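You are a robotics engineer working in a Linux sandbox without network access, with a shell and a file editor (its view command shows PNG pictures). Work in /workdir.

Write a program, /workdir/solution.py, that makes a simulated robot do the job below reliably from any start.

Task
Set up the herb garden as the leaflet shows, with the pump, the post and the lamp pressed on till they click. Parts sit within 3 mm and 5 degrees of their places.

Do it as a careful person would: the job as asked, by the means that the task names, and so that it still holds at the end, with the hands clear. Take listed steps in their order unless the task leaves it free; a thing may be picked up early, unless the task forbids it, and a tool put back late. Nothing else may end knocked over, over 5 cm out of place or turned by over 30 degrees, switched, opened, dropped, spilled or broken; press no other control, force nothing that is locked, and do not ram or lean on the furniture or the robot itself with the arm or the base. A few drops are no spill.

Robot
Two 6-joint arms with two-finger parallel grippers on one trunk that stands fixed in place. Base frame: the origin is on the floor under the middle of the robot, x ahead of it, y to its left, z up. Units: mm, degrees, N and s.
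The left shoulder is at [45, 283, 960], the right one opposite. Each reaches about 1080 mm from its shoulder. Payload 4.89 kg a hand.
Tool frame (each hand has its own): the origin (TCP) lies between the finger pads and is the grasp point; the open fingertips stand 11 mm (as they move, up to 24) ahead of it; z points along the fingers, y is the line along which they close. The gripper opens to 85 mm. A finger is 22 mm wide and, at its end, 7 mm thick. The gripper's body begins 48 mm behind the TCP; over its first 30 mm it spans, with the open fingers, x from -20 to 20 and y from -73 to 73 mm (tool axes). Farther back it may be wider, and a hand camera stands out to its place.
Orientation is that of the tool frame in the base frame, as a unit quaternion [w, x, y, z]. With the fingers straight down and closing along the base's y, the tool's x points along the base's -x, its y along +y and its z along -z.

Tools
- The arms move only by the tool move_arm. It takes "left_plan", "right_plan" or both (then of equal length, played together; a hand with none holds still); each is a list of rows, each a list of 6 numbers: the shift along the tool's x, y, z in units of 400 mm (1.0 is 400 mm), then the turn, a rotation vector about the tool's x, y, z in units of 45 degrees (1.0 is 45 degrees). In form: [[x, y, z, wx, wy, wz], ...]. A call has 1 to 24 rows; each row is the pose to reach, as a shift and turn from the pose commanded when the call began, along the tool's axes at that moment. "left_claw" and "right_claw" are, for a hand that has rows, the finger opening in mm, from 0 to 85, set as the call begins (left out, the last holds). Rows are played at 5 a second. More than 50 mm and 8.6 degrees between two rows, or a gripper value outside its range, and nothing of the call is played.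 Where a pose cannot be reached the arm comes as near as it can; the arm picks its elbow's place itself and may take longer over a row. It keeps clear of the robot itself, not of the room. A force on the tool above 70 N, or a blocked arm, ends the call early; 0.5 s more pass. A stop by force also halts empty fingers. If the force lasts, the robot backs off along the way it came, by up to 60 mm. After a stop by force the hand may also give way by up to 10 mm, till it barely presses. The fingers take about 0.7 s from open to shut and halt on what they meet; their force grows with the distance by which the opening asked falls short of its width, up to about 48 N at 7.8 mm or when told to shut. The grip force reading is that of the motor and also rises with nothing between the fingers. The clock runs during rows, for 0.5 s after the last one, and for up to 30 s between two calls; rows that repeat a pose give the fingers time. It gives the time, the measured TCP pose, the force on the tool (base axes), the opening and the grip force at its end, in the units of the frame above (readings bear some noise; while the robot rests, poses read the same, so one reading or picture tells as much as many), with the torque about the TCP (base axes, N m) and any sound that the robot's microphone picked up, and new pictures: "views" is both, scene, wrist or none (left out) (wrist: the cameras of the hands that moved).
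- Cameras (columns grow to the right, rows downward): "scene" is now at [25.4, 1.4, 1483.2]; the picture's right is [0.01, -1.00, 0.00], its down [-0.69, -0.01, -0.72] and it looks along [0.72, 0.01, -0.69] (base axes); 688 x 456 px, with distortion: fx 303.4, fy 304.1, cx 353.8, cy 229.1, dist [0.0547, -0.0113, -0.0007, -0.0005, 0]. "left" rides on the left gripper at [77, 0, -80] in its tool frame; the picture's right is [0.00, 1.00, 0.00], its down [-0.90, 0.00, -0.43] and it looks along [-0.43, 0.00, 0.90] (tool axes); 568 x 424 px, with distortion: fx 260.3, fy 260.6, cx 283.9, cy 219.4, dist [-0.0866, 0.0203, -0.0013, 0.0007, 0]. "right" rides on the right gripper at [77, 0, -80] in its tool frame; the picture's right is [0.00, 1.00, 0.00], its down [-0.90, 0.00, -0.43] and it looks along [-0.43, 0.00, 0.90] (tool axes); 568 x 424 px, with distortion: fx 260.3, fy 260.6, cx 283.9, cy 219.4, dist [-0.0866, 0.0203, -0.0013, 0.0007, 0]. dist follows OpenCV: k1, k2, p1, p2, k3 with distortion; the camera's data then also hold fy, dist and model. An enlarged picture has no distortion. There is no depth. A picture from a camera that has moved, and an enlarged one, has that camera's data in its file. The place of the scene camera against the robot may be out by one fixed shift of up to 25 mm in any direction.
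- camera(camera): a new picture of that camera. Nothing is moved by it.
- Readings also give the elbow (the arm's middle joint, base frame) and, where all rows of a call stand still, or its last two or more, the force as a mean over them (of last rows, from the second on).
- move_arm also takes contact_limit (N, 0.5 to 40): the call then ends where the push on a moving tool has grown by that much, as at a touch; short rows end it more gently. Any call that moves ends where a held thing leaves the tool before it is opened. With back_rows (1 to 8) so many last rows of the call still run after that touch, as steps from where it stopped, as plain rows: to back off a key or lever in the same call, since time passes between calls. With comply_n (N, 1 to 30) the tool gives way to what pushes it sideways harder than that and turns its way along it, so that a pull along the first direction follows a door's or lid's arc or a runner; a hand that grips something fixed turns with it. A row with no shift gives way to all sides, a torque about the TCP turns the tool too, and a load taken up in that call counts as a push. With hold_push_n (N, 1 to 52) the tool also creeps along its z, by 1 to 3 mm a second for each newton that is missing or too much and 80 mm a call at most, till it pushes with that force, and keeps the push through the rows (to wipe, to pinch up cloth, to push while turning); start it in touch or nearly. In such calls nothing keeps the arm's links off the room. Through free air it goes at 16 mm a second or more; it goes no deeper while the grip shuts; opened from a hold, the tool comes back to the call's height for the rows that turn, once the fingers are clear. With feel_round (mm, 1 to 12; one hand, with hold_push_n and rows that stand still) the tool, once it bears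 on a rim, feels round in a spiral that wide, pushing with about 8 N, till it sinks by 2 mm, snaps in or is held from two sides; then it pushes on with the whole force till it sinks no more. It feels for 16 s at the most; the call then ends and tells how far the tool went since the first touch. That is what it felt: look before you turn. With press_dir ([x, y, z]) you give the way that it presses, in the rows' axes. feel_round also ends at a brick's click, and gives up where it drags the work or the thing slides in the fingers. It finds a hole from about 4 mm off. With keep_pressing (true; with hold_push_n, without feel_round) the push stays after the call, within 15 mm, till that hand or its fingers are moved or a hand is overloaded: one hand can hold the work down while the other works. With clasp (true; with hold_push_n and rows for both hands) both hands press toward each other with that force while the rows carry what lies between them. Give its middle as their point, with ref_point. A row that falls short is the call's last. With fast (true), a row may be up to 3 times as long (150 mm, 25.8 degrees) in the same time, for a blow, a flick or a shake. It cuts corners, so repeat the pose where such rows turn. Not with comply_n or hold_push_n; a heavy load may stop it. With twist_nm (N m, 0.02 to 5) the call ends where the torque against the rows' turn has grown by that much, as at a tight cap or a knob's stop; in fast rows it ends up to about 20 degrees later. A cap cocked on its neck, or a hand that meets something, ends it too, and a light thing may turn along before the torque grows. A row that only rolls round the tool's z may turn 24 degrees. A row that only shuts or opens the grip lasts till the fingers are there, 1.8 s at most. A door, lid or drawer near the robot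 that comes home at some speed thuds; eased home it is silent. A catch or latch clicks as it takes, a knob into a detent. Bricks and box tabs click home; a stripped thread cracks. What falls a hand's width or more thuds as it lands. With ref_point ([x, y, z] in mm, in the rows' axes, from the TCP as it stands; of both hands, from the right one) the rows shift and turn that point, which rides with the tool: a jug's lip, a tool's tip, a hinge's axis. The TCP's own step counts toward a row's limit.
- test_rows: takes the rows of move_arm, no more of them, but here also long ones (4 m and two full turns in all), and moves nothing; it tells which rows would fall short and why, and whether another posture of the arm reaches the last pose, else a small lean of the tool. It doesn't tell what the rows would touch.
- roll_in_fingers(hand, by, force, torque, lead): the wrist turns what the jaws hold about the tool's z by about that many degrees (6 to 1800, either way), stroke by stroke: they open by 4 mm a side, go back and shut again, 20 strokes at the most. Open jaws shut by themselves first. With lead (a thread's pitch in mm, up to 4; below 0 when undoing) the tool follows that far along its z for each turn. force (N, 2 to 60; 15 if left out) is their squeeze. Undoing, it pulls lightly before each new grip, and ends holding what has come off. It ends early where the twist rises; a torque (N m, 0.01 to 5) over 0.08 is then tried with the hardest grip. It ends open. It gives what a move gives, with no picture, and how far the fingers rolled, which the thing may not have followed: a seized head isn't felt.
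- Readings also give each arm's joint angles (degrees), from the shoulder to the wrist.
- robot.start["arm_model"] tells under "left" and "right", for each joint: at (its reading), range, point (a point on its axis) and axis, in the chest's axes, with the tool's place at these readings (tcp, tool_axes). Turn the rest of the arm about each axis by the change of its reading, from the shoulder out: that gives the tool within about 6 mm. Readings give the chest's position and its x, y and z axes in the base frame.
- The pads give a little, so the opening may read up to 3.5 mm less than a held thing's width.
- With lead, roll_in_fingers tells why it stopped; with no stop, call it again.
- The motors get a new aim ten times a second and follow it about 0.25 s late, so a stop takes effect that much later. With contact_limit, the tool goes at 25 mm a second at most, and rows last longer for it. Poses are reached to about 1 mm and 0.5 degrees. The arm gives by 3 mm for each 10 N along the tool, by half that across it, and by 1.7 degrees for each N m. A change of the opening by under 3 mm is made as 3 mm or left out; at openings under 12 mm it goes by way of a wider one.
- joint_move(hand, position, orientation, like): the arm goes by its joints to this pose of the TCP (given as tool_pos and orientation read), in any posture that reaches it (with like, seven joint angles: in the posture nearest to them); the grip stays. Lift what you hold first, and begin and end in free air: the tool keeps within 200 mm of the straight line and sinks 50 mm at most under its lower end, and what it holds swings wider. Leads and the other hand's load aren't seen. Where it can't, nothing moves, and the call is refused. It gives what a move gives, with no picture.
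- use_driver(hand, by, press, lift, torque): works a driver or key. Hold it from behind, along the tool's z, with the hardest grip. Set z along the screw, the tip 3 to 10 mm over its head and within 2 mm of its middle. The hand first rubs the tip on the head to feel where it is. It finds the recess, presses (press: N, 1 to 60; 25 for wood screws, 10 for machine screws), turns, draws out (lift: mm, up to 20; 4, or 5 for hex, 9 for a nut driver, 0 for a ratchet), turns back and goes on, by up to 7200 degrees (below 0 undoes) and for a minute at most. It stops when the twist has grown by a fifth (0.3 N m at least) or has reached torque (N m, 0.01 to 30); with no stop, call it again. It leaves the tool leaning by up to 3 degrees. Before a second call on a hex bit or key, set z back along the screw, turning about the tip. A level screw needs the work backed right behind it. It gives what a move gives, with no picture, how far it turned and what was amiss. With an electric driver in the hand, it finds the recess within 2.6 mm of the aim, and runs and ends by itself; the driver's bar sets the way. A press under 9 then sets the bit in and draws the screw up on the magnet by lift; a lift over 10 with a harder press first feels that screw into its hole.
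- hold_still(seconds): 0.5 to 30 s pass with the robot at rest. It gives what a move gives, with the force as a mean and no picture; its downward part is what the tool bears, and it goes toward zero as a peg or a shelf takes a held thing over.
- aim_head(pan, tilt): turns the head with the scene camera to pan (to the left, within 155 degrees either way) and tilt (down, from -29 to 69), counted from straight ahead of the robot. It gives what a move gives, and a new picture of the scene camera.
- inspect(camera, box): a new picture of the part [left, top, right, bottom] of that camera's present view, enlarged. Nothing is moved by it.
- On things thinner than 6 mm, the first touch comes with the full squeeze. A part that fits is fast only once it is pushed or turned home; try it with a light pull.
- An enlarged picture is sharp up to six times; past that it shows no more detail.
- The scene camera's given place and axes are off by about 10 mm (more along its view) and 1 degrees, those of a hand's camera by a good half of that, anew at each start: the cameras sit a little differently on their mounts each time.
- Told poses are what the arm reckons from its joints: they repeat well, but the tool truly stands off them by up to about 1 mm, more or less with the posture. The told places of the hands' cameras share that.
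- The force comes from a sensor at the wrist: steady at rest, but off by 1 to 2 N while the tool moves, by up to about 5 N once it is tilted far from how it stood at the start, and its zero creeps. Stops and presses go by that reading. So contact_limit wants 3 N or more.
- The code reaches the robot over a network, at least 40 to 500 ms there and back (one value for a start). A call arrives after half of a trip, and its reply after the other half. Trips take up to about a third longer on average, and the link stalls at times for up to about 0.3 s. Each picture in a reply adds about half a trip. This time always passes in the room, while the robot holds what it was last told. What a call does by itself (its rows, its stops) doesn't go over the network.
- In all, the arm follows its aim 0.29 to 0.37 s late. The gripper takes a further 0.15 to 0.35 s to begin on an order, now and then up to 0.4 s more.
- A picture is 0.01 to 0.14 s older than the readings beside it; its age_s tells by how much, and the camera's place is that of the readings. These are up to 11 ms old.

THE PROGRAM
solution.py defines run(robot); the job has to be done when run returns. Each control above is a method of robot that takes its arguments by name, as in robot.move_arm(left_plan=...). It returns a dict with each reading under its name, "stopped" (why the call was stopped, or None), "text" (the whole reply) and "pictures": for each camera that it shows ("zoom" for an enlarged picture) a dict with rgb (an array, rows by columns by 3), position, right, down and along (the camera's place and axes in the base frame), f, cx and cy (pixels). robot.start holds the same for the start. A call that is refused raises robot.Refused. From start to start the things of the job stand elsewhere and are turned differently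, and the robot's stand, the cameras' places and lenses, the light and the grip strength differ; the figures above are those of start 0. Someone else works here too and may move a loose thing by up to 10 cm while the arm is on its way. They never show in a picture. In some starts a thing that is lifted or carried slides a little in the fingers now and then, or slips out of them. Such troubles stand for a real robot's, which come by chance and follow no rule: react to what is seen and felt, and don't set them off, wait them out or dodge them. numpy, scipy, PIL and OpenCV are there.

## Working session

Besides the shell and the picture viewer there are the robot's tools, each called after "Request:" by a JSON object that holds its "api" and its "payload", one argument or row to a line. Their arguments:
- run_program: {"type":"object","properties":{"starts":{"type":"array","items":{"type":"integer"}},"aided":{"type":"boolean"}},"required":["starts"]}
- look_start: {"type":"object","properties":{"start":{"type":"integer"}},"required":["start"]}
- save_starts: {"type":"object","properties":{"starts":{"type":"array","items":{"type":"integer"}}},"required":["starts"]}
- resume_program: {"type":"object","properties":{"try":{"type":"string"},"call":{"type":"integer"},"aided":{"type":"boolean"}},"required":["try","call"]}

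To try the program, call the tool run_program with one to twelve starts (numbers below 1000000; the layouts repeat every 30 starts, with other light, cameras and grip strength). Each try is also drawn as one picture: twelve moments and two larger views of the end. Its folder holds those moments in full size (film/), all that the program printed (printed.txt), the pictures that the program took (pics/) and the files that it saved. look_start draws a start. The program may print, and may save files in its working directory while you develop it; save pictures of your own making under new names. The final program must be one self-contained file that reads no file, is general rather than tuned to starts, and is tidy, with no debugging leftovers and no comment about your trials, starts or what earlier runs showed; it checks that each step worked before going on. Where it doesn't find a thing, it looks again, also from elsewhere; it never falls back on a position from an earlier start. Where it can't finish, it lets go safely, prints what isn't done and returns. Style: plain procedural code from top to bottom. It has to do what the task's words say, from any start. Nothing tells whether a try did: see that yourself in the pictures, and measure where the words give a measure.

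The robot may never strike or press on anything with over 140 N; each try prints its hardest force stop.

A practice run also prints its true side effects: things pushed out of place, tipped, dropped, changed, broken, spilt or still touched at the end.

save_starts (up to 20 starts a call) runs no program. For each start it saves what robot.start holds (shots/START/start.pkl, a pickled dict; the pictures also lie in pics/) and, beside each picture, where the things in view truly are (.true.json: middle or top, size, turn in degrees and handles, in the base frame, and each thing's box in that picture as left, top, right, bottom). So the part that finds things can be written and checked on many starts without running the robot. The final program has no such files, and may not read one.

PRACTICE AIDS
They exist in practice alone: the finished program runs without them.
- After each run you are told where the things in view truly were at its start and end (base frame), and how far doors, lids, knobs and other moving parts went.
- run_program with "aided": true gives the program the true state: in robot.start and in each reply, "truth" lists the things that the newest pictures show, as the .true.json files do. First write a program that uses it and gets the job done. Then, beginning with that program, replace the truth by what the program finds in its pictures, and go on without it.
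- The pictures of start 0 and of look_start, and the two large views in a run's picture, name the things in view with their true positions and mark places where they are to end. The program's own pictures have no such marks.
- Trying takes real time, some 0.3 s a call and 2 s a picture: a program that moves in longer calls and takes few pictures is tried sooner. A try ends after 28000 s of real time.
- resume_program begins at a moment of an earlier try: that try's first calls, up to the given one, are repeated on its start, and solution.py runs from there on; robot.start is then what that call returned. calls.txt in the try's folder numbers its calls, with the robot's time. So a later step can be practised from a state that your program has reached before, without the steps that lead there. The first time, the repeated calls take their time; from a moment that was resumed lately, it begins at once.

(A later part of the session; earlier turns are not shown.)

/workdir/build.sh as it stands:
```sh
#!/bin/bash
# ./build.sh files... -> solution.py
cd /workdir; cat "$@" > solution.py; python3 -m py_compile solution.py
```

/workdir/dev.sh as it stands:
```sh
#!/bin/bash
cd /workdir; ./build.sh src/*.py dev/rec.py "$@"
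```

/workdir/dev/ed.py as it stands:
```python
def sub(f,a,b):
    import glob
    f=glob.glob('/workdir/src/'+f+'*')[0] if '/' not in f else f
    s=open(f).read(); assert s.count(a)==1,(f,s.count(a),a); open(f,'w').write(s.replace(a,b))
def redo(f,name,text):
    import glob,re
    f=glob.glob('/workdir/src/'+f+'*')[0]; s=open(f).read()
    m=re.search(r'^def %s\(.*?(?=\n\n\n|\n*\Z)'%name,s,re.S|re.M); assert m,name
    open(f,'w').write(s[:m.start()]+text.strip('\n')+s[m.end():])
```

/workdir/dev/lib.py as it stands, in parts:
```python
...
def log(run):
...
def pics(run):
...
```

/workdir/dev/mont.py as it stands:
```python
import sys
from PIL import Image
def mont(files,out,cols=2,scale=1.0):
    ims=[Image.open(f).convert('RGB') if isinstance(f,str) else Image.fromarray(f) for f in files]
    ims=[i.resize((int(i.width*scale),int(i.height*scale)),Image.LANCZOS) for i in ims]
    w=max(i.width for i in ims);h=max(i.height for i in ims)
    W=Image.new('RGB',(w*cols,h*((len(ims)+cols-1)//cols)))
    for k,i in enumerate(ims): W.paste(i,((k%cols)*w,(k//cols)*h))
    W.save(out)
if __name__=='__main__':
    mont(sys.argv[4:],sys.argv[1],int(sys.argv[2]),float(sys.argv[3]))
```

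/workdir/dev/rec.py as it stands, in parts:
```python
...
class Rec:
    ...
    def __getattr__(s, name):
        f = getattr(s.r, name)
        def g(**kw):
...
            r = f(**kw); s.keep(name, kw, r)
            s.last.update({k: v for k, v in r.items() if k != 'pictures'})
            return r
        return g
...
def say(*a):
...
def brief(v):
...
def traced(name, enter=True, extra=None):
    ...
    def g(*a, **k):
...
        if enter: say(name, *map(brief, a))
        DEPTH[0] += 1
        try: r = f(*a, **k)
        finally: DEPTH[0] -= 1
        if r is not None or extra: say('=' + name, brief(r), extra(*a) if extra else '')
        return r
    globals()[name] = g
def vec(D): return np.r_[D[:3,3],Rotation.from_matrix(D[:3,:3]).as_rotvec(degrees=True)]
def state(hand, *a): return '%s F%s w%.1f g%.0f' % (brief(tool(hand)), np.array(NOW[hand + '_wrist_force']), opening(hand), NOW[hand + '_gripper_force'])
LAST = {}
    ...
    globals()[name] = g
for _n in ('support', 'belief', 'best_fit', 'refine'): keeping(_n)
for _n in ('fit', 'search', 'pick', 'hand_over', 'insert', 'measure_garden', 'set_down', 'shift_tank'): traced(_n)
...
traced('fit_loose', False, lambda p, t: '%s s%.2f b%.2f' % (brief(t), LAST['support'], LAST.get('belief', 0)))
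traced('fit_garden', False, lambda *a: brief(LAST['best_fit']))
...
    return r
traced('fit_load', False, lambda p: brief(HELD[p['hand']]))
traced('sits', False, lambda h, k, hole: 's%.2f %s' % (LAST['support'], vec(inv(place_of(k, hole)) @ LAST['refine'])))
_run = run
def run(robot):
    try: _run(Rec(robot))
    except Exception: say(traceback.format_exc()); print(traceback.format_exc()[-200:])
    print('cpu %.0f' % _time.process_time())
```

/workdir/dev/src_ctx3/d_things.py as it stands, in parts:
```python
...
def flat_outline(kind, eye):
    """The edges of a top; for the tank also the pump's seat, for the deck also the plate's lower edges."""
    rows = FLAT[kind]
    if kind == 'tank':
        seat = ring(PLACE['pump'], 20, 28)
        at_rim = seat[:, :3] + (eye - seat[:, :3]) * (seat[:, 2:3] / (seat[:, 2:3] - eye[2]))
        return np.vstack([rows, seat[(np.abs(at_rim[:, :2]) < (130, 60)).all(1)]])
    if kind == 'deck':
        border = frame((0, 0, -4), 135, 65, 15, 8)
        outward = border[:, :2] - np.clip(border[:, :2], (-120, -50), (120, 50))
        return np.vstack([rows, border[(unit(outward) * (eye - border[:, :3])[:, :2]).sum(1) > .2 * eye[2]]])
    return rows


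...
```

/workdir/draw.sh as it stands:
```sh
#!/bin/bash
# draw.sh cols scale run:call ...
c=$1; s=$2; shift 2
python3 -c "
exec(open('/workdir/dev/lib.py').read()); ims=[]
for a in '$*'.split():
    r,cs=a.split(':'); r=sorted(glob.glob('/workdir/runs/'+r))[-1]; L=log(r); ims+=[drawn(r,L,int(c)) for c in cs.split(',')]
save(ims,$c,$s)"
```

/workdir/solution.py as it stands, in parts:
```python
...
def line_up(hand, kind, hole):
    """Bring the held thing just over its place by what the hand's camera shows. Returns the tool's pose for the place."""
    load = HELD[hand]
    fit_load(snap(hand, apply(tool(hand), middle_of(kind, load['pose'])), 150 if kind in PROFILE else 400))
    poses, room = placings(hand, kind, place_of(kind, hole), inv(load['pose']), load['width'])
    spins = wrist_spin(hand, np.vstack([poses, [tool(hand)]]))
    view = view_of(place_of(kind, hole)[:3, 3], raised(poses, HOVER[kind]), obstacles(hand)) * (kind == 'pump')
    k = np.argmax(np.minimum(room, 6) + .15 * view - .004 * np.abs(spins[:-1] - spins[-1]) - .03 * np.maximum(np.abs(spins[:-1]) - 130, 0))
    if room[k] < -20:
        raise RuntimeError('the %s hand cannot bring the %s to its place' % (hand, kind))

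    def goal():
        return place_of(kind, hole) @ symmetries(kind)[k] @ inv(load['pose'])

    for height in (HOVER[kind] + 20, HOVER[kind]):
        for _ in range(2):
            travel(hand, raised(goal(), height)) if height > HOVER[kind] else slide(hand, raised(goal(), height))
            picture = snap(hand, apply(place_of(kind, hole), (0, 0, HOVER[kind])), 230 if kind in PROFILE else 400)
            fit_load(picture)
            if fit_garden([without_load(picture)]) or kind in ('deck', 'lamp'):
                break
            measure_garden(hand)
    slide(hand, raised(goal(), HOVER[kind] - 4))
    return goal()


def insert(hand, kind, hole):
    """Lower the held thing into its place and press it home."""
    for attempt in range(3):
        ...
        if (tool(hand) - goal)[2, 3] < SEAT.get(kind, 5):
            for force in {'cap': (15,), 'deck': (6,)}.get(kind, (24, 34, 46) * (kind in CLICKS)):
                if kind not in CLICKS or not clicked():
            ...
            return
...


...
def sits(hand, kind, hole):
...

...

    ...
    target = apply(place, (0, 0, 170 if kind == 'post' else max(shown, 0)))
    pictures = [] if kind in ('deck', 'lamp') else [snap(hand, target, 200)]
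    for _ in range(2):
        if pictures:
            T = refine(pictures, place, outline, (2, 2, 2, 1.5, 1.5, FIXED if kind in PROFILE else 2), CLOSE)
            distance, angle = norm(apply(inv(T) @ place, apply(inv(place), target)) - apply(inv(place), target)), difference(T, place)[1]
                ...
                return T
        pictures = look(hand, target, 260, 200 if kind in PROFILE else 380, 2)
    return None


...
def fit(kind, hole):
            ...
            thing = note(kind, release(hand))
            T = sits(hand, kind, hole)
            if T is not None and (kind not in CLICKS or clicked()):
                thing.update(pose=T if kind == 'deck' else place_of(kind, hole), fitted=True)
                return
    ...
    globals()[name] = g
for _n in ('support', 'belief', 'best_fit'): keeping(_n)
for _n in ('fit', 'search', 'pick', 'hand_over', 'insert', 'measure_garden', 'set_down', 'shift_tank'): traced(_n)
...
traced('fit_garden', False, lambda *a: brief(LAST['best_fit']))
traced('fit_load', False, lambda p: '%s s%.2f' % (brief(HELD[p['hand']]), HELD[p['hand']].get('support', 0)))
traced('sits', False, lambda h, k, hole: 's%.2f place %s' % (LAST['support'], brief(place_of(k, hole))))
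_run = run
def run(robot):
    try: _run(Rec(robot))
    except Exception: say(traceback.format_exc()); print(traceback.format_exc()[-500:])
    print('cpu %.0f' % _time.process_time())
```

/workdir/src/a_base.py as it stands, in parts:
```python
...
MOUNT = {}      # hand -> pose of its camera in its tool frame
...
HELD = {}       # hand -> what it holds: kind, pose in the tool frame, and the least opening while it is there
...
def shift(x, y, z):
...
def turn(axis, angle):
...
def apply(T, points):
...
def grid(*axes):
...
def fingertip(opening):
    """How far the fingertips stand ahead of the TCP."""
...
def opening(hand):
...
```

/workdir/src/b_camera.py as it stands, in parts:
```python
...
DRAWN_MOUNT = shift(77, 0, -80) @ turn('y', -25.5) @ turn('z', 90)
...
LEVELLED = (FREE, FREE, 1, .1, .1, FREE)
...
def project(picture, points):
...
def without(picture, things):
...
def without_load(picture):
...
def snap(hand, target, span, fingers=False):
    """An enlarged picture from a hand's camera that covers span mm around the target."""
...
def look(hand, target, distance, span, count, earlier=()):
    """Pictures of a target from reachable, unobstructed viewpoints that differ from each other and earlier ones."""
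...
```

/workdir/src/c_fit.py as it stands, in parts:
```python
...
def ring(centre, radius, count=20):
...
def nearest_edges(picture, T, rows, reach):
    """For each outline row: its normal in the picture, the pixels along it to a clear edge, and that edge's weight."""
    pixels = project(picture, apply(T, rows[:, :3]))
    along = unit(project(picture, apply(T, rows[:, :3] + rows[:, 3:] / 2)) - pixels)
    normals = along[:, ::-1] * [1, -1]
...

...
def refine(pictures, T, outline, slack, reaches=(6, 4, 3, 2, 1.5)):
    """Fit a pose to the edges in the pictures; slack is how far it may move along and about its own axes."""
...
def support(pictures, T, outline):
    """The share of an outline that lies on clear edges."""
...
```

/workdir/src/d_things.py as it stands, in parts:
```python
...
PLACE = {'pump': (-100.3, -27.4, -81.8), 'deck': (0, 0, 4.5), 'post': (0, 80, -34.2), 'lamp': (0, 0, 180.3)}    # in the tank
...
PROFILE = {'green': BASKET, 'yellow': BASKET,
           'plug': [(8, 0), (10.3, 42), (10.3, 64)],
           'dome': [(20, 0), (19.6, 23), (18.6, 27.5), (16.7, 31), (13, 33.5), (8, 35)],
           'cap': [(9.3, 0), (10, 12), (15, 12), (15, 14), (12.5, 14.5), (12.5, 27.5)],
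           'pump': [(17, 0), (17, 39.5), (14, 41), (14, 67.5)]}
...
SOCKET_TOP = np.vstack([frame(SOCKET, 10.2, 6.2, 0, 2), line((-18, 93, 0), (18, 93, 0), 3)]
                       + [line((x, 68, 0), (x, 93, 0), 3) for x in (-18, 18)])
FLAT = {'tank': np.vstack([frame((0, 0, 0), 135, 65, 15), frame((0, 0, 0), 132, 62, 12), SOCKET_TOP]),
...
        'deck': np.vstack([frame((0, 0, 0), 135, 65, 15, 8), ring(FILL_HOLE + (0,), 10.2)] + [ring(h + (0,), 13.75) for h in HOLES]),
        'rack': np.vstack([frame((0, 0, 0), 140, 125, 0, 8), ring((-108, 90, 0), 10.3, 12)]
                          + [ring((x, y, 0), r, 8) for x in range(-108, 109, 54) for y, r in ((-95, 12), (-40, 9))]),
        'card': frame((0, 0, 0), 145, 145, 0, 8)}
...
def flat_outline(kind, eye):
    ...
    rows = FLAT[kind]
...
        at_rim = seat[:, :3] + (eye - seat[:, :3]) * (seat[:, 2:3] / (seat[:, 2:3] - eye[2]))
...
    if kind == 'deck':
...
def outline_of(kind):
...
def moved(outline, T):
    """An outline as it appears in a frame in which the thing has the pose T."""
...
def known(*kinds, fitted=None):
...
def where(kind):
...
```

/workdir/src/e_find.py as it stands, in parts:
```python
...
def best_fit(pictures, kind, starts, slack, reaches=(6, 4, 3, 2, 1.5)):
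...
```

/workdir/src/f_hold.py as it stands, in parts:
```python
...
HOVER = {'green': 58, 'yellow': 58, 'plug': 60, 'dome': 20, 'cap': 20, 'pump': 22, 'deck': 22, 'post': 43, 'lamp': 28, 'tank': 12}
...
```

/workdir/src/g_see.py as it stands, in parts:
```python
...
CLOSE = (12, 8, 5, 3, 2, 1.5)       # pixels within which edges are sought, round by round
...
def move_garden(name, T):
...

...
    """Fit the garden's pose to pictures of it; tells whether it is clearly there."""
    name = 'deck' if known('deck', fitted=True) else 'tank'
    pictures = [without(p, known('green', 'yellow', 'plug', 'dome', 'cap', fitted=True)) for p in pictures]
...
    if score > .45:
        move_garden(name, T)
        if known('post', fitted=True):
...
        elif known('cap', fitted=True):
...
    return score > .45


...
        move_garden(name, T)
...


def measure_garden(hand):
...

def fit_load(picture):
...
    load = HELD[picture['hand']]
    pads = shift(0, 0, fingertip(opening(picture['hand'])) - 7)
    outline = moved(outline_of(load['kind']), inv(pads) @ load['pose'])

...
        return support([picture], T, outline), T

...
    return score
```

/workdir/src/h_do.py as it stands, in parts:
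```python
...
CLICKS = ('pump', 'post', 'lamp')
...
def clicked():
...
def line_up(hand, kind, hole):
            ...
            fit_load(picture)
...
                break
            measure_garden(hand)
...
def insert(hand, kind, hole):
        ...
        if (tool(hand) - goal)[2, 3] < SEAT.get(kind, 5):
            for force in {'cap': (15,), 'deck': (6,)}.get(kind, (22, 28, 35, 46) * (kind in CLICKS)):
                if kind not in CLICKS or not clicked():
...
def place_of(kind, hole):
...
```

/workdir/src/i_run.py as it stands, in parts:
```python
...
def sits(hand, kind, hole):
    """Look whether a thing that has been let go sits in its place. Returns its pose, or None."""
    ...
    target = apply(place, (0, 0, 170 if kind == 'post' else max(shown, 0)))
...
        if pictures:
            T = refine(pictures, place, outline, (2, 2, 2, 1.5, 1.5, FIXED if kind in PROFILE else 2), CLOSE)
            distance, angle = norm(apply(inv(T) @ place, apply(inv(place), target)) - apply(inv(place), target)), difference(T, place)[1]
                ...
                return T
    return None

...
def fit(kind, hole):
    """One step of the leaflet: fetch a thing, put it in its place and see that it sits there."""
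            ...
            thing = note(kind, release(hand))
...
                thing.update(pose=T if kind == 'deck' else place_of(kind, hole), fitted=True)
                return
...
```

View /workdir/v/a.png

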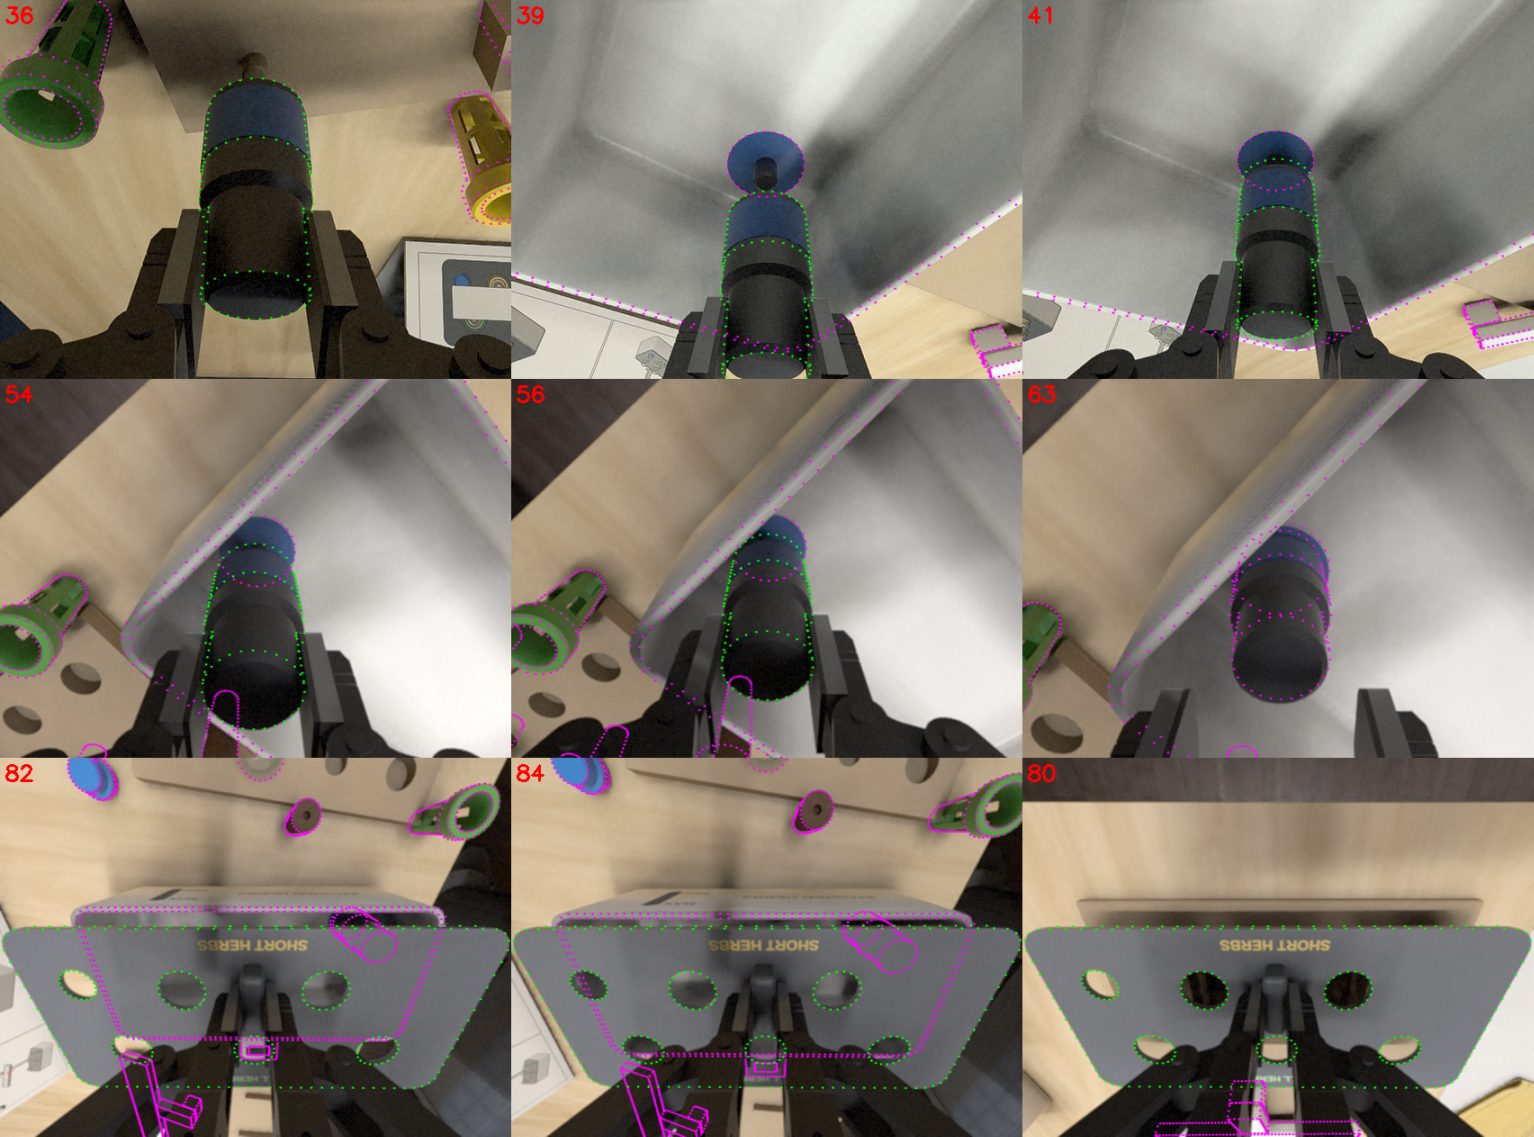

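```bash
cd /workdir; python3 - <<'E'
exec(open('/workdir/dev/ed.py').read())
redo('g','fit_load','''
def fit_load(picture):
    """Check the pose of a held thing in the fingers, and fit it anew where it has clearly slid."""
    load = HELD[picture['hand']]
    pads = shift(0, 0, fingertip(opening(picture['hand'])) - 7)
    outline = moved(outline_of(load['kind']), inv(pads) @ load['pose'])

    def fitted(start, slack, reaches):
        T = refine([picture], picture['tool'] @ pads @ start, outline, slack, reaches)
        return support([picture], T, outline), T

    score, T = fitted(np.eye(4), (.12, .05, .08, .04, .12, .04), CLOSE[2:])
    starts = [shift(x, 0, z) @ turn('y', pitch) for x, z, pitch in grid((-4, 0, 4), (0, 4), (-8, 0, 8))]
    others = [fitted(start, (2, .2, 1.5, .2, 3, .2), CLOSE) for start in (starts if score < .55 else [np.eye(4)])]
    score, T = max([(score + .1, T)] + others, key=lambda fit: fit[0])
    if score > .35:
        load['pose'] = inv(picture['tool']) @ T @ inv(pads) @ load['pose']
    return score
''')
redo('g','fit_garden','''
def fit_garden(pictures):
    """Fit the garden's pose to pictures of it; tells whether it is clearly there."""
    name = 'deck' if known('deck', fitted=True) else 'tank'
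    pictures = [without(p, known('green', 'yellow', 'plug', 'dome', 'cap', fitted=True)) for p in pictures]
    T, score = best_fit([without(p, known('post')) for p in pictures], name, [where(name)], LEVELLED, CLOSE)
    if score > .45:
        move_garden(name, T)
        if known('post', fitted=True):
            where('post')[:] = refine(pictures, where('post'), outline_of('post'), (.3, .3, .3, .3, .3, .2), CLOSE[2:])
        elif known('cap', fitted=True):
            where('tank')[:] = refine(pictures, where('tank'), outline_of('socket'), (.5, .5, .05, .01, .01, .01), CLOSE[2:])
    return score > .45


def follow_garden(picture, kind):
    """Correct the place of a held thing by what shows next to it; tells whether the garden is where it was."""
    if kind not in ('pump', 'deck', 'lamp'):
        return fit_garden([picture])
    name, feature = ('post', 'post') if kind == 'lamp' else ('tank', 'seat' if kind == 'pump' else 'tank')
    T, score = best_fit([picture], feature, [where(name)], (.5, .5, .03, .01, .01, .01), CLOSE[2:])
    if score > .4 and kind != 'deck':
        move_garden(name, T)
    return score > .25
''')
sub('d',"""        'socket': SOCKET_TOP,
""","""        'socket': SOCKET_TOP, 'seat': ring(PLACE['pump'], 20, 56),
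""")
sub('d',"""    if kind == 'tank':
        seat = ring(PLACE['pump'], 20, 28)
""","""    if kind in ('tank', 'seat'):
        seat = FLAT['seat']
""")
sub('d',"return np.vstack([rows, seat[(np.abs(at_rim[:, :2]) < (130, 60)).all(1)]])","seat = seat[(np.abs(at_rim[:, :2]) < (130, 60)).all(1)]\n        return seat if kind == 'seat' else np.vstack([rows, seat])")
sub('c',"""    pixels = project(picture, apply(T, rows[:, :3]))
    along""","""    pixels = project(picture, apply(T, rows[:, :3]))
    along""")
sub('h',"""            if fit_garden([without_load(picture)]) or kind in ('deck', 'lamp'):
""","""            if follow_garden(without_load(picture), kind) or height == HOVER[kind]:
""")
sub('i',"""            T = sits(hand, kind, hole)
            if T is not None and (kind not in CLICKS or clicked()):
""","""            T = place_of(kind, hole) if kind in CLICKS and clicked() else sits(hand, kind, hole)
            if T is not None:
""")
sub('h',"(24, 34, 46)","(22, 28, 35, 46)")
sub('i',"""    pictures = [] if kind in ('deck', 'lamp') else [snap(hand, target, 200)]
    for _ in range(2):
        if pictures:
""","""    for close in (True, False)[kind in ('deck', 'lamp'):]:
        pictures = [snap(hand, target, 200)] if close else look(hand, target, 260, 200 if kind in PROFILE else 380, 2)
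        if pictures:
""")
sub('i',"""        pictures = look(hand, target, 260, 200 if kind in PROFILE else 380, 2)
    return None""","""    return None""")
sub('/workdir/dev/rec.py',"'%s s%.2f' % (brief(HELD[p['hand']]), HELD[p['hand']].get('support', 0))","brief(HELD[p['hand']])")
sub('/workdir/dev/rec.py',"traced('fit_garden', False, lambda *a: brief(LAST['best_fit']))","""traced('fit_garden', False, lambda *a: brief(LAST['best_fit']))
_fg = follow_garden
def follow_garden(p, k):
    r = _fg(p, k)
    if k in ('pump', 'deck', 'lamp'): say('=follow', r, brief(LAST['best_fit']))
    return r""")
sub('/workdir/dev/rec.py',"('support', 'belief', 'best_fit')","('support', 'belief', 'best_fit', 'refine')")
sub('/workdir/dev/rec.py',"'s%.2f place %s' % (LAST['support'], brief(place_of(k, hole)))","'s%.2f %s' % (LAST['support'], vec(inv(place_of(k, hole)) @ LAST['refine']))")
sub('/workdir/dev/rec.py',"def state(","def vec(D): return np.r_[D[:3,3],Rotation.from_matrix(D[:3,:3]).as_rotvec(degrees=True)]\ndef state(")
sub('/workdir/dev/rec.py',"""        def g(**kw):
            r = f(**kw)""","""        def g(**kw):
            if s.n > LIMIT[0] or sum(TROUBLE) > LIMIT[1]: raise SystemError('dev stop')
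            r = f(**kw)""")
sub('/workdir/dev/rec.py',"DEPTH = [0]","DEPTH = [0]; LIMIT = [1100, 4]; TROUBLE = []")
sub('/workdir/dev/rec.py',"        if enter: say","        if name == 'fit': TROUBLE.clear()\n        if name == 'search': TROUBLE.append(1)\n        if enter: say")
sub('/workdir/dev/rec.py',"print(traceback.format_exc()[-500:])","print(traceback.format_exc()[-200:])")
E
python3 - <<'E'
exec(open('/workdir/dev/lib.py').read())
p=pics('/workdir/runs/020_start2')[0]; MOUNT['right']=DRAWN_MOUNT
print(support([p],np.eye(4),lambda e:np.empty((0,6)))); print(refine([p],np.eye(4),lambda e:np.empty((0,6)),LEVELLED)[0])
E
./dev.sh
```

```text
0.0
[1. 0. 0. 0.]
```

Request:
{"api": "run_program", "payload": {
  "starts": [29,2]
}}

```text
start 29: the program ran to its end; ended at 290 s after 133 calls; force stops 0; side effects: none; picture: runs/021_start29/film.png
truly, at the start (base frame, mm): garden tank middle [772.0, 114.0, 777.0], turned 176.0 degrees; planting deck middle [702.0, 432.0, 756.0], turned -90.0 degrees; green pod basket middle [871.0, -379.0, 759.0], turned -123.0 degrees; peat plug middle [708.0, -134.0, 767.0], turned -78.0 degrees; pod dome middle [769.0, -121.0, 765.0], turned -78.0 degrees; green pod basket middle [612.0, -281.0, 759.0], turned -27.0 degrees; peat plug middle [720.0, -187.0, 767.0], turned -78.0 degrees; pod dome middle [780.0, -174.0, 765.0], turned -78.0 degrees; green pod basket middle [602.0, -155.0, 759.0], turned 9.0 degrees; peat plug middle [954.0, -146.0, 762.0], turned 163.0 degrees; pod dome middle [791.0, -227.0, 765.0], turned -78.0 degrees; yellow pod basket middle [919.0, -202.0, 759.0], turned -18.0 degrees; peat plug middle [742.0, -292.0, 767.0], turned -78.0 degrees; pod dome middle [681.0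, -254.0, 765.0], turned -114.0 degrees; yellow pod basket middle [626.0, -367.0, 759.0], turned 102.0 degrees; peat plug middle [633.0, -91.0, 762.0], turned -170.0 degrees
truly, at the end (base frame, mm): garden tank middle [772.0, 114.0, 777.0], turned 176.0 degrees; planting deck middle [702.0, 432.0, 756.0], turned -90.0 degrees; green pod basket middle [871.0, -379.0, 759.0], turned -123.0 degrees; peat plug middle [708.0, -134.0, 767.0], turned -78.0 degrees; pod dome middle [769.0, -121.0, 765.0], turned -78.0 degrees; green pod basket middle [612.0, -281.0, 759.0], turned -27.0 degrees; peat plug middle [720.0, -187.0, 767.0], turned -78.0 degrees; pod dome middle [780.0, -174.0, 765.0], turned -78.0 degrees; green pod basket middle [602.0, -155.0, 759.0], turned 9.0 degrees; peat plug middle [954.0, -146.0, 762.0], turned 163.0 degrees; pod dome middle [791.0, -227.0, 765.0], turned -78.0 degrees; yellow pod basket middle [919.0, -202.0, 759.0], turned -18.0 degrees; peat plug middle [742.0, -292.0, 767.0], turned -78.0 degrees; pod dome middle [681.0, -254.0, 765.0], turned -114.0 degrees; peat plug middle [633.0, -91.0, 762.0], turned -170.0 degrees; filler stopper middle [949.0, -89.0, 744.0], turned 50.0 degrees
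Trying again, as there is no room to take the deck
Trying again, as there is no room to take the deck
Trying again, as there is no room to take the deck
Trying again, as there is no room to take the deck
Trying again, as there is no room to take the deck
, line 1546, in g
    if s.n > LIMIT[0] or sum(TROUBLE) > LIMIT[1]: raise SystemError('dev stop')
                                                  ^^^^^^^^^^^^^^^^^^^^^^^^^^^^^
SystemError: dev stop

cpu 22

start 2: the program ran to its end; ended at 735 s after 405 calls; force stops 0; side effects: none; picture: runs/021_start2/film.png
truly, at the start (base frame, mm): garden tank middle [770.0, 14.0, 777.0], turned 8.0 degrees; planting deck middle [708.0, 363.0, 756.0], turned -90.0 degrees; green pod basket middle [633.0, -145.0, 759.0], turned 68.0 degrees; peat plug middle [753.0, -126.0, 762.0], turned -2.0 degrees; pod dome middle [792.0, -172.0, 765.0], turned -90.0 degrees; green pod basket middle [675.0, -280.0, 764.0], turned -90.0 degrees; peat plug middle [730.0, -226.0, 767.0], turned -90.0 degrees; pod dome middle [792.0, -226.0, 765.0], turned -90.0 degrees; green pod basket middle [608.0, -371.0, 759.0], turned 18.0 degrees; peat plug middle [730.0, -280.0, 767.0], turned -90.0 degrees; pod dome middle [792.0, -280.0, 765.0], turned -90.0 degrees; yellow pod basket middle [624.0, -217.0, 759.0], turned 125.0 degrees; peat plug middle [952.0, -245.0, 762.0], turned 42.0 degrees; pod dome middle [792.0, -334.0, 765.0], turned -90.0 degrees; yellow pod basket middle [661.0, -451.0, 759.0], turned 121.0 degrees; peat plug middle [730.0, -388.0, 767.0], turned -90.0 degrees
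truly, at the end (base frame, mm): garden tank middle [770.0, 14.0, 777.0], turned 8.0 degrees; planting deck middle [772.0, 0.0, 831.0], turned 8.0 degrees; green pod basket middle [768.0, 23.0, 810.0], turned 105.0 degrees; peat plug middle [833.0, 141.0, 740.0], turned -63.0 degrees; pod dome middle [792.0, -172.0, 765.0], turned -90.0 degrees; green pod basket middle [683.0, 10.0, 810.0], turned -66.0 degrees; peat plug middle [852.0, 35.0, 821.0], turned 159.0 degrees; pod dome middle [792.0, -226.0, 765.0], turned -90.0 degrees; green pod basket middle [852.0, 35.0, 810.0], turned 44.0 degrees; peat plug middle [768.0, 23.0, 821.0], turned -67.0 degrees; pod dome middle [792.0, -280.0, 765.0], turned -90.0 degrees; yellow pod basket middle [817.0, -20.0, 810.0], turned 134.0 degrees; peat plug middle [732.0, -33.0, 818.0], turned 64.0 degrees; pod dome middle [792.0, -334.0, 765.0], turned -90.0 degrees; yellow pod basket middle [732.0, -33.0, 810.0], turned 167.0 degrees; peat plug middle [683.0, 9.0, 817.0], turned -50.0 degrees
Trying again, as the plug has slipped out of the right hand
Trying again, as the left hand does not get hold of the plug
Trying again, as the plug has slipped out of the right hand
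Trying again, as the left hand cannot bring the plug to its place
, line 1546, in g
    if s.n > LIMIT[0] or sum(TROUBLE) > LIMIT[1]: raise SystemError('dev stop')
                                                  ^^^^^^^^^^^^^^^^^^^^^^^^^^^^^
SystemError: dev stop

cpu 55
```

```bash
cd /workdir; cat > tr.sh <<'E'
#!/bin/bash
# tr.sh run from to
awk -v a=$2 -v b=$3 '$1>=a && $1<=b && $1 ~ /^[0-9]+$/' /workdir/runs/$1/trace.txt | cut -c1-${4:-150}
E
chmod +x tr.sh; ./tr.sh 021_start29 36 75 | grep -v 'search\|choose'; echo; ./tr.sh 021_start2 80 405 | grep -v 'choose\|=pick\|insert\|=clasp\|fit_garden True\|fit_load\|pick right\|fit_loose True' | head -120
```

```text
 38   76    =fit_load 0.77 pump<19.2 0.0 68.9 y180.0 t157.3>
 38   76    =follow True [<771.2 129.5 824.0 y176.4 t0.1> 0.73]
 40   77    =fit_load 0.79 pump<19.2 0.0 68.9 y180.0 t157.3>
 40   77    =follow True [<770.9 129.7 824.0 y176.4 t0.1> 0.98]
 41   79   =line_up <864.7 146.8 813.0 y-153.6 t157.3> 
 41   79     ! move_arm stopped=stopped in row 7 (right hand): the force on the tool changed by as much as was asked; the  heard=None
 43   83   =press None <865.5 146.7 816.9 y-153.5 t156.7> F[-3.8 -3.2 20. ] w27.2 g51
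 43   83      ! move_arm stopped=None heard=snap
 44   85   =press None <865.3 146.7 813.4 y-153.5 t156.5> F[-6.9 -7.5 27.2] w27.2 g51
 46   90  =release <874.4 150.5 742.6 y26.2 t0.9> <865.8 147.5 854.9 y-153.6 t157.4> F[-0.4 -0.5  0.3] w38.0 g0
 46   90 fit deck None
 46   90  measure_garden right
 50   96   =fit_garden True [<771.1 129.4 824.2 y176.5 t0.1> 0.88]
 50   96  pick right deck<700.9 432.7 754.0 y-90.2 t0.3> <771.1 129.4 828.7 y176.5 t0.1>
 56  110   =fit_loose True deck<700.3 432.6 754.3 y-90.3 t0.4> s0.87 b0.77
 66  135   =find_large True deck [<700.2 433.3 754.0 y-90.3 t0.2> 0.94]
 66  135  measure_garden right
 71  144   =fit_garden True [<771.2 129.4 823.6 y176.5 t0.1> 0.87]
 71  144  pick right deck<700.2 433.3 754.0 y-90.3 t0.2> <771.2 129.4 828.1 y176.5 t0.1>

 84  161    =follow True [<772.9 0.2 826.1 y8.1 t0.1> 0.82]
 86  162    =follow True [<773.0 0.4 826.1 y8.1 t0.1> 0.39]
 87  164   =line_up <777.0 -24.9 858.4 y-82.0 t179.6> 
 87  164     ! move_arm stopped=stopped in row 7 (left hand): the force on the tool changed by as much as was asked; the c heard=None
 92  168    =follow True [<773.0 0.2 826.1 y8.1 t0.1> 0.80]
 94  170    =follow True [<773.0 0.3 826.1 y8.1 t0.1> 0.61]
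 95  171   =line_up <777.0 -24.9 858.3 y-82.0 t179.6> 
 95  171     ! move_arm stopped=stopped in row 8 (left hand): the force on the tool changed by as much as was asked; the c heard=None
 97  190   =press None <775.8 -25.4 857.0 y-81.2 t179.3> F[-0.8 -3.7  6.2] w12.0 g51
 98  193   =press None <775.9 -25.2 857.0 y-81.4 t179.3> F[-0.8 -1.8  6. ] w12.0 g51
100  197  =release <771.5 -0.0 829.4 y8.7 t0.3> <776.5 -24.0 913.5 y-81.4 t179.2> F[ 0.5  0.5 -0.9] w22.0 g0
104  202  =sits <772.1 0.1 830.1 y8.6 t0.4> s0.76 [-0.8  0.  -0.5 -0.4 -0.   0.5]
104  202 fit green [-85 24]
117  222   =line_up <683.3 11.7 855.0 y-156.3 t179.7> 
121  232  =release <683.8 12.0 784.6 y23.9 t0.4> <682.7 11.8 917.3 y-155.9 t179.8> F[-0.1 -0.6 -0.6] w43.9 g0
122  232  =sits <683.3 11.0 782.0 y8.5 t0.3> s0.86 [-0.  -0.2 -0.   0.2 -0.1  0. ]
122  232 fit green [0 24]
134  249   =line_up <767.6 24.5 854.8 y-126.6 t178.9> 
138  258  =release <767.5 23.9 784.9 y38.9 t0.6> <766.0 24.8 916.6 y-126.2 t178.9> F[ 0.  -0.4 -0.4] w43.9 g0
139  258  =sits <767.9 23.7 782.2 y8.5 t0.3> s0.78 [0.3 0.2 0.2 0.1 0.  0. ]
139  258 fit green [85 24]
141  263   =fit_loose False green<607.5 -375.4 728.3 y-0.0 t0.2> s0.34 b0.31
141  263  search right green [ 607.4 -375.4  757. ]
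148  274   =list_parts None [green<608.8 -371.4 730.8 y0.0 t0.2>]
161  295   =line_up <847.7 35.8 852.5 y-171.2 t168.3> 
165  304  =release <851.4 35.5 784.1 y23.1 t0.7> <847.2 36.5 914.6 y-171.5 t168.2> F[-0.1 -0.8 -0.5] w43.9 g0
166  304  =sits <852.5 35.6 781.8 y8.5 t0.4> s0.79 [ 0.5 -0.5  0.3  0.3 -0.2 -0. ]
166  304 fit yellow [-42.50 -26]
178  325   =line_up <730.2 -33.2 852.4 y-156.3 t168.1> 
182  334  =release <733.2 -33.0 784.9 y38.2 t0.3> <730.5 -33.2 914.5 y-156.7 t168.0> F[ 0.  -0.7 -0.4] w43.6 g0
183  334  =sits <733.6 -33.3 782.3 y8.5 t0.2> s0.82 [ 0.8 -0.8 -0.2  0.5  0.1  0. ]
183  334 fit yellow [42.50 -26]
195  352   =line_up <816.3 -19.8 855.5 y-171.2 t179.5> 
199  361  =release <817.3 -20.2 784.2 y8.5 t0.7> <815.9 -19.8 917.4 y-171.5 t179.4> F[ 0.2 -0.3 -0.1] w43.9 g0
200  361  =sits <817.0 -20.6 782.5 y8.8 t0.4> s0.83 [-0.3 -0.5  0.   0.3 -0.2  0. ]
200  361 fit plug [-85 24]
213  380   =line_up <682.2 10.4 869.0 y-156.4 t178.7> 
217  389  =release <683.4 9.9 791.8 y38.5 t0.3> <681.3 10.6 931.2 y-156.6 t178.8> F[-0.1 -0.2 -0.5] w30.8 g0
218  389  =sits <682.1 8.8 787.3 y8.7 t0.7> s0.87 [-1.2 -1.3 -1.7  0.6 -0.5 -0. ]
218  389 fit plug [0 24]
231  408   =line_up <766.9 22.9 868.6 y-156.4 t179.2> 
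235  418  =release <767.3 23.3 790.8 y23.8 t0.3> <765.8 24.0 930.6 y-156.5 t179.2> F[ 0.  -0.1 -0.2] w30.8 g0
236  418  =sits <767.5 22.1 788.8 y8.7 t0.7> s0.89 [-0.7 -0.7 -0.1  0.4 -0.5  0. ]
236  418 fit plug [85 24]
249  436   =line_up <849.5 30.3 866.6 y68.8 t170.3> 
253  446  =release <852.2 36.3 791.7 y-111.5 t0.3> <849.3 30.7 928.7 y68.6 t169.9> F[-0.2 -0.5 -0.4] w30.8 g0
258  453  =sits <852.0 34.3 789.1 y8.7 t0.3> s0.81 [-0.1 -1.3 -0.2  0.5 -0.1 -0. ]
258  453 fit plug [-42.50 -26]
270  470   =line_up <727.4 -33.5 867.6 y-171.5 t168.4> 
274  480  =release <732.8 -32.4 791.6 y23.8 t0.5> <726.8 -33.1 929.5 y-171.3 t168.2> F[ 0.  -0.5 -0.1] w30.8 g0
279  486  =sits None s0.83 [-0.6 -1.2 -2.6  0.6 -0.4  0. ]
279  486  search right plug [732.5 -32.4 823.6]
286  496   =list_parts None [plug<754.3 -126.9 730.0 y0.0 t0.6>]
291  506     ! move_arm stopped=stopped in row 2 (right hand): the held thing left the tool; the commanded pose is now the heard=None
293  506      ! move_arm stopped=stopped in row 9 (right hand): the held thing left the tool; the commanded pose is now the heard=None
294  510  search right plug [732.5 -32.3 950.6]
294  510     ! move_arm stopped=None heard=thud
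301  519   =list_parts None [plug<668.9 -104.6 741.3 y-73.1 t80.5>]
312  541  hand_over right <733.2 -32.9 789.2 y8.6 t0.4>
313  541   =meeting [<780.0 -192.2 890.7 y100.8 t18.4> <13.8 3.7 75.6 y15.0 t144.0> 20.60] 
324  566  set_down right
326  574     ! move_arm stopped=stopped in row 16 (right hand): the force on the tool changed by as much as was asked; the heard=None
329  581   =release <962.7 -211.3 732.6 y100.6 t18.8> <960.7 -221.2 832.6 y-90.4 t140.5> F[-0.8 -0.5  0.2] w29.6 g0
329  581  search right plug [ 780.6 -200.1  930.1]
336  595   =list_parts None [plug<962.7 -211.3 732.6 y100.6 t18.8>]
343  607   =list_parts None [plug<962.7 -211.3 732.6 y100.6 t18.8>]
354  626   =list_parts None [plug<960.7 -211.3 794.6 y-180.0 t179.8>]
367  652  hand_over right <733.2 -32.9 789.2 y8.6 t0.4>
368  652   =meeting [<631.8 8.0 992.2 y158.9 t82.9> <0.0 0.0 77.3 y15.0 t180.0> 20.60] 
368  652     ! move_arm stopped=None heard=thud
369  660  search right plug [709.9 -56.9 999.1]
376  672   =list_parts None [plug<717.8 59.5 837.5 y-91.4 t86.1>]
387  695  hand_over right <733.2 -32.9 789.2 y8.6 t0.4>
388  695   =meeting [<772.3 108.3 896.4 y71.7 t42.9> <0.0 14.3 75.6 y90.0 t144.0> 20.60] 
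400  721  =hand_over left 
401  721  set_down left
403  727     ! move_arm stopped=stopped in row 16 (left hand): the force on the tool changed by as much as was asked; the  heard=None
```

```bash
cd /workdir; ./tr.sh 021_start2 286 324; ./tr.sh 021_start2 362 368; python3 - <<'E'
exec(open('/workdir/dev/lib.py').read())
L=log('/workdir/runs/021_start2')
for i in (87,88,95,96,97,289,290,291,292,293,367,368): 
    d=L[i][2]; h='left' if i<100 else 'right'; s=d['state']; print(i,L[i][0],s[h+'_tool_pos'],s[h+'_wrist_force'],s[h+'_opening'],s[h+'_gripper_force'],(d.get('stopped') or '')[:250])
E
./draw.sh 3 .75 021_start2:287,292,312,273,275,367 2>&1 | tail -1; ls runs/021_start2/ | grep -E 'p(2[789]|31|36)'| tr '\n' ' '
```

```text
286  496   =list_parts None [plug<754.3 -126.9 730.0 y0.0 t0.6>]
286  496  =choose [right plug<754.3 -126.9 730.0 y0.0 t0.6>] 
286  496  pick right plug<754.3 -126.9 730.0 y0.0 t0.6> <733.2 -32.9 789.2 y8.6 t0.4>
288  500   =fit_loose True plug<754.2 -126.3 729.4 y0.0 t0.9> s0.91 b0.95
291  506   =clasp True <753.1 -126.5 807.1 y-164.7 t179.0> F[ 0.2 -0.3  0.2] w20.4 g50
291  506     ! move_arm stopped=stopped in row 2 (right hand): the held thing left the tool; the commanded pose is now the heard=None
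292  506  =pick True 
292  506  insert right plug [-42.50 -26]
293  506    =fit_load 0.57 plug<-0.1 -0.1 81.5 y-164.7 t179.7>
293  506      ! move_arm stopped=stopped in row 9 (right hand): the held thing left the tool; the commanded pose is now the heard=None
294  510  search right plug [732.5 -32.3 950.6]
294  510     ! move_arm stopped=None heard=thud
301  519   =list_parts None [plug<668.9 -104.6 741.3 y-73.1 t80.5>]
301  519  =choose [right plug<668.9 -104.6 741.3 y-73.1 t80.5>] 
301  519  pick right plug<668.9 -104.6 741.3 y-73.1 t80.5> <733.2 -32.9 789.2 y8.6 t0.4>
306  528   =fit_loose True plug<668.6 -103.9 743.6 y-72.5 t76.0> s0.52 b0.69
308  533   =fit_loose True plug<668.4 -104.1 744.7 y-72.1 t73.2> s0.49 b0.62
311  539   =clasp True <679.6 -125.0 773.0 y104.8 t167.6> F[ 0.2 -0.2  0.2] w20.0 g19
312  541  =pick True 
312  541  hand_over right <733.2 -32.9 789.2 y8.6 t0.4>
313  541   =fit_load 0.51 plug<19.3 0.0 35.1 y161.0 t121.6>
313  541   =meeting [<780.0 -192.2 890.7 y100.8 t18.4> <13.8 3.7 75.6 y15.0 t144.0> 20.60] 
322  562   =clasp False <770.9 -154.9 957.0 y120.9 t125.6> F[1.4 3.2 0.7] w18.9 g1
324  566  set_down right
363  644   =fit_loose True plug<960.1 -211.6 793.4 y180.0 t180.0> s0.73 b0.86
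366  650   =clasp True <955.0 -211.8 802.9 y-179.8 t168.1> F[-0.3 -0.6  0.1] w16.8 g5
367  652  =pick True 
367  652  hand_over right <733.2 -32.9 789.2 y8.6 t0.4>
368  652   =fit_load 0.40 plug<-7.6 0.1 14.3 y0.2 t13.8>
368  652   =meeting [<631.8 8.0 992.2 y158.9 t82.9> <0.0 0.0 77.3 y15.0 t180.0> 20.60] 
368  652     ! move_arm stopped=None heard=thud
87 move_arm [777.2, -25.0, 865.7] [0.4, -0.1, -1.6] 12.0 50.7 stopped in row 7 (left hand): the force on the tool changed by as much as was asked; the commanded pose now lies on the row's line, as far along as the tool got
88 move_arm [777.3, -25.1, 890.4] [0.4, 0.0, -1.9] 12.0 51.0 
95 move_arm [776.9, -24.8, 864.3] [0.2, 0.1, -1.5] 12.0 51.1 stopped in row 8 (left hand): the force on the tool changed by as much as was asked; the commanded pose now lies on the row's line, as far along as the tool got
96 move_arm [775.8, -25.4, 857.0] [-0.8, -3.7, 6.2] 12.0 51.3 
97 move_arm [775.9, -25.2, 857.0] [-0.8, -1.8, 6.0] 12.0 50.6 
289 move_arm [753.1, -126.5, 807.2] [0.1, -0.4, 0.1] 36.8 0.0 
290 move_arm [753.1, -126.5, 807.1] [0.2, -0.3, 0.2] 20.4 50.4 
291 move_arm [753.0, -126.3, 812.2] [-0.1, -0.3, -0.2] 20.4 3.2 stopped in row 2 (right hand): the held thing left the tool; the commanded pose is now the measured one
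292 inspect [753.0, -126.3, 812.2] [-0.1, -0.3, -0.2] 20.4 3.2 
293 move_arm [732.5, -32.3, 950.6] [0.2, -0.6, -0.2] 18.9 0.0 stopped in row 9 (right hand): the held thing left the tool; the commanded pose is now the measured one
367 inspect [954.8, -211.7, 832.9] [-0.2, -0.8, -0.7] 16.8 4.9 
368 move_arm [709.9, -56.9, 999.1] [-0.8, -2.2, -1.0] 15.6 0.0 
KeyError: 'zoom'
p274_zoom.png p276_zoom.png p278_zoom.png p280_zoom.png p283_zoom.png p285_zoom.png p287_zoom.png p292_zoom.png p295_zoom.png p298_zoom.png p312_zoom.png p317_zoom.png p319_zoom.png p362_zoom.png p367_zoom.png 
```

```bash
cd /workdir; grep -h "=clasp" runs/021_start2/trace.txt | sed 's/<.*>//' | tr -s ' ' | tr '\n' ';'; ./draw.sh 3 .75 021_start2:287,292,312,274,276,367 2>&1 | tail -1
```

```text
 39 76 =clasp True F[ 0.1 -0.9 0.7] w33.5 g51; 51 102 =clasp True F[0.3 2.4 1.8] w27.9 g51; 80 154 =clasp True F[ 0.1 0.5 -0.4] w12.0 g50;110 214 =clasp True F[ 0.1 -0.7 0. ] w34.1 g19;127 241 =clasp True F[ 0.3 -0.3 0.1] w34.1 g19;153 284 =clasp True F[ 0.1 -0.7 0. ] w32.8 g19;171 315 =clasp True F[ 0. -0.5 -0.2] w33.1 g19;188 343 =clasp True F[ 0. -0.8 -0.2] w34.1 g19;205 370 =clasp True F[ 0.3 -0.4 0. ] w20.0 g4;224 399 =clasp True F[-0.3 -0.2 0.1] w20.8 g18;241 426 =clasp True F[0. 0.1 0.2] w20.8 g18;263 462 =clasp True F[-0.1 -0.8 -0.3] w20.8 g18;291 506 =clasp True F[ 0.2 -0.3 0.2] w20.4 g50;311 539 =clasp True F[ 0.2 -0.2 0.2] w20.0 g19;322 562 =clasp False F[1.4 3.2 0.7] w18.9 g1;366 650 =clasp True F[-0.3 -0.6 0.1] w16.8 g5;386 693 =clasp True F[ 0.1 -0.7 0.4] w18.9 g3;398 716 =clasp True F[-0.2 1. 1.1] w20.8 g17;
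```

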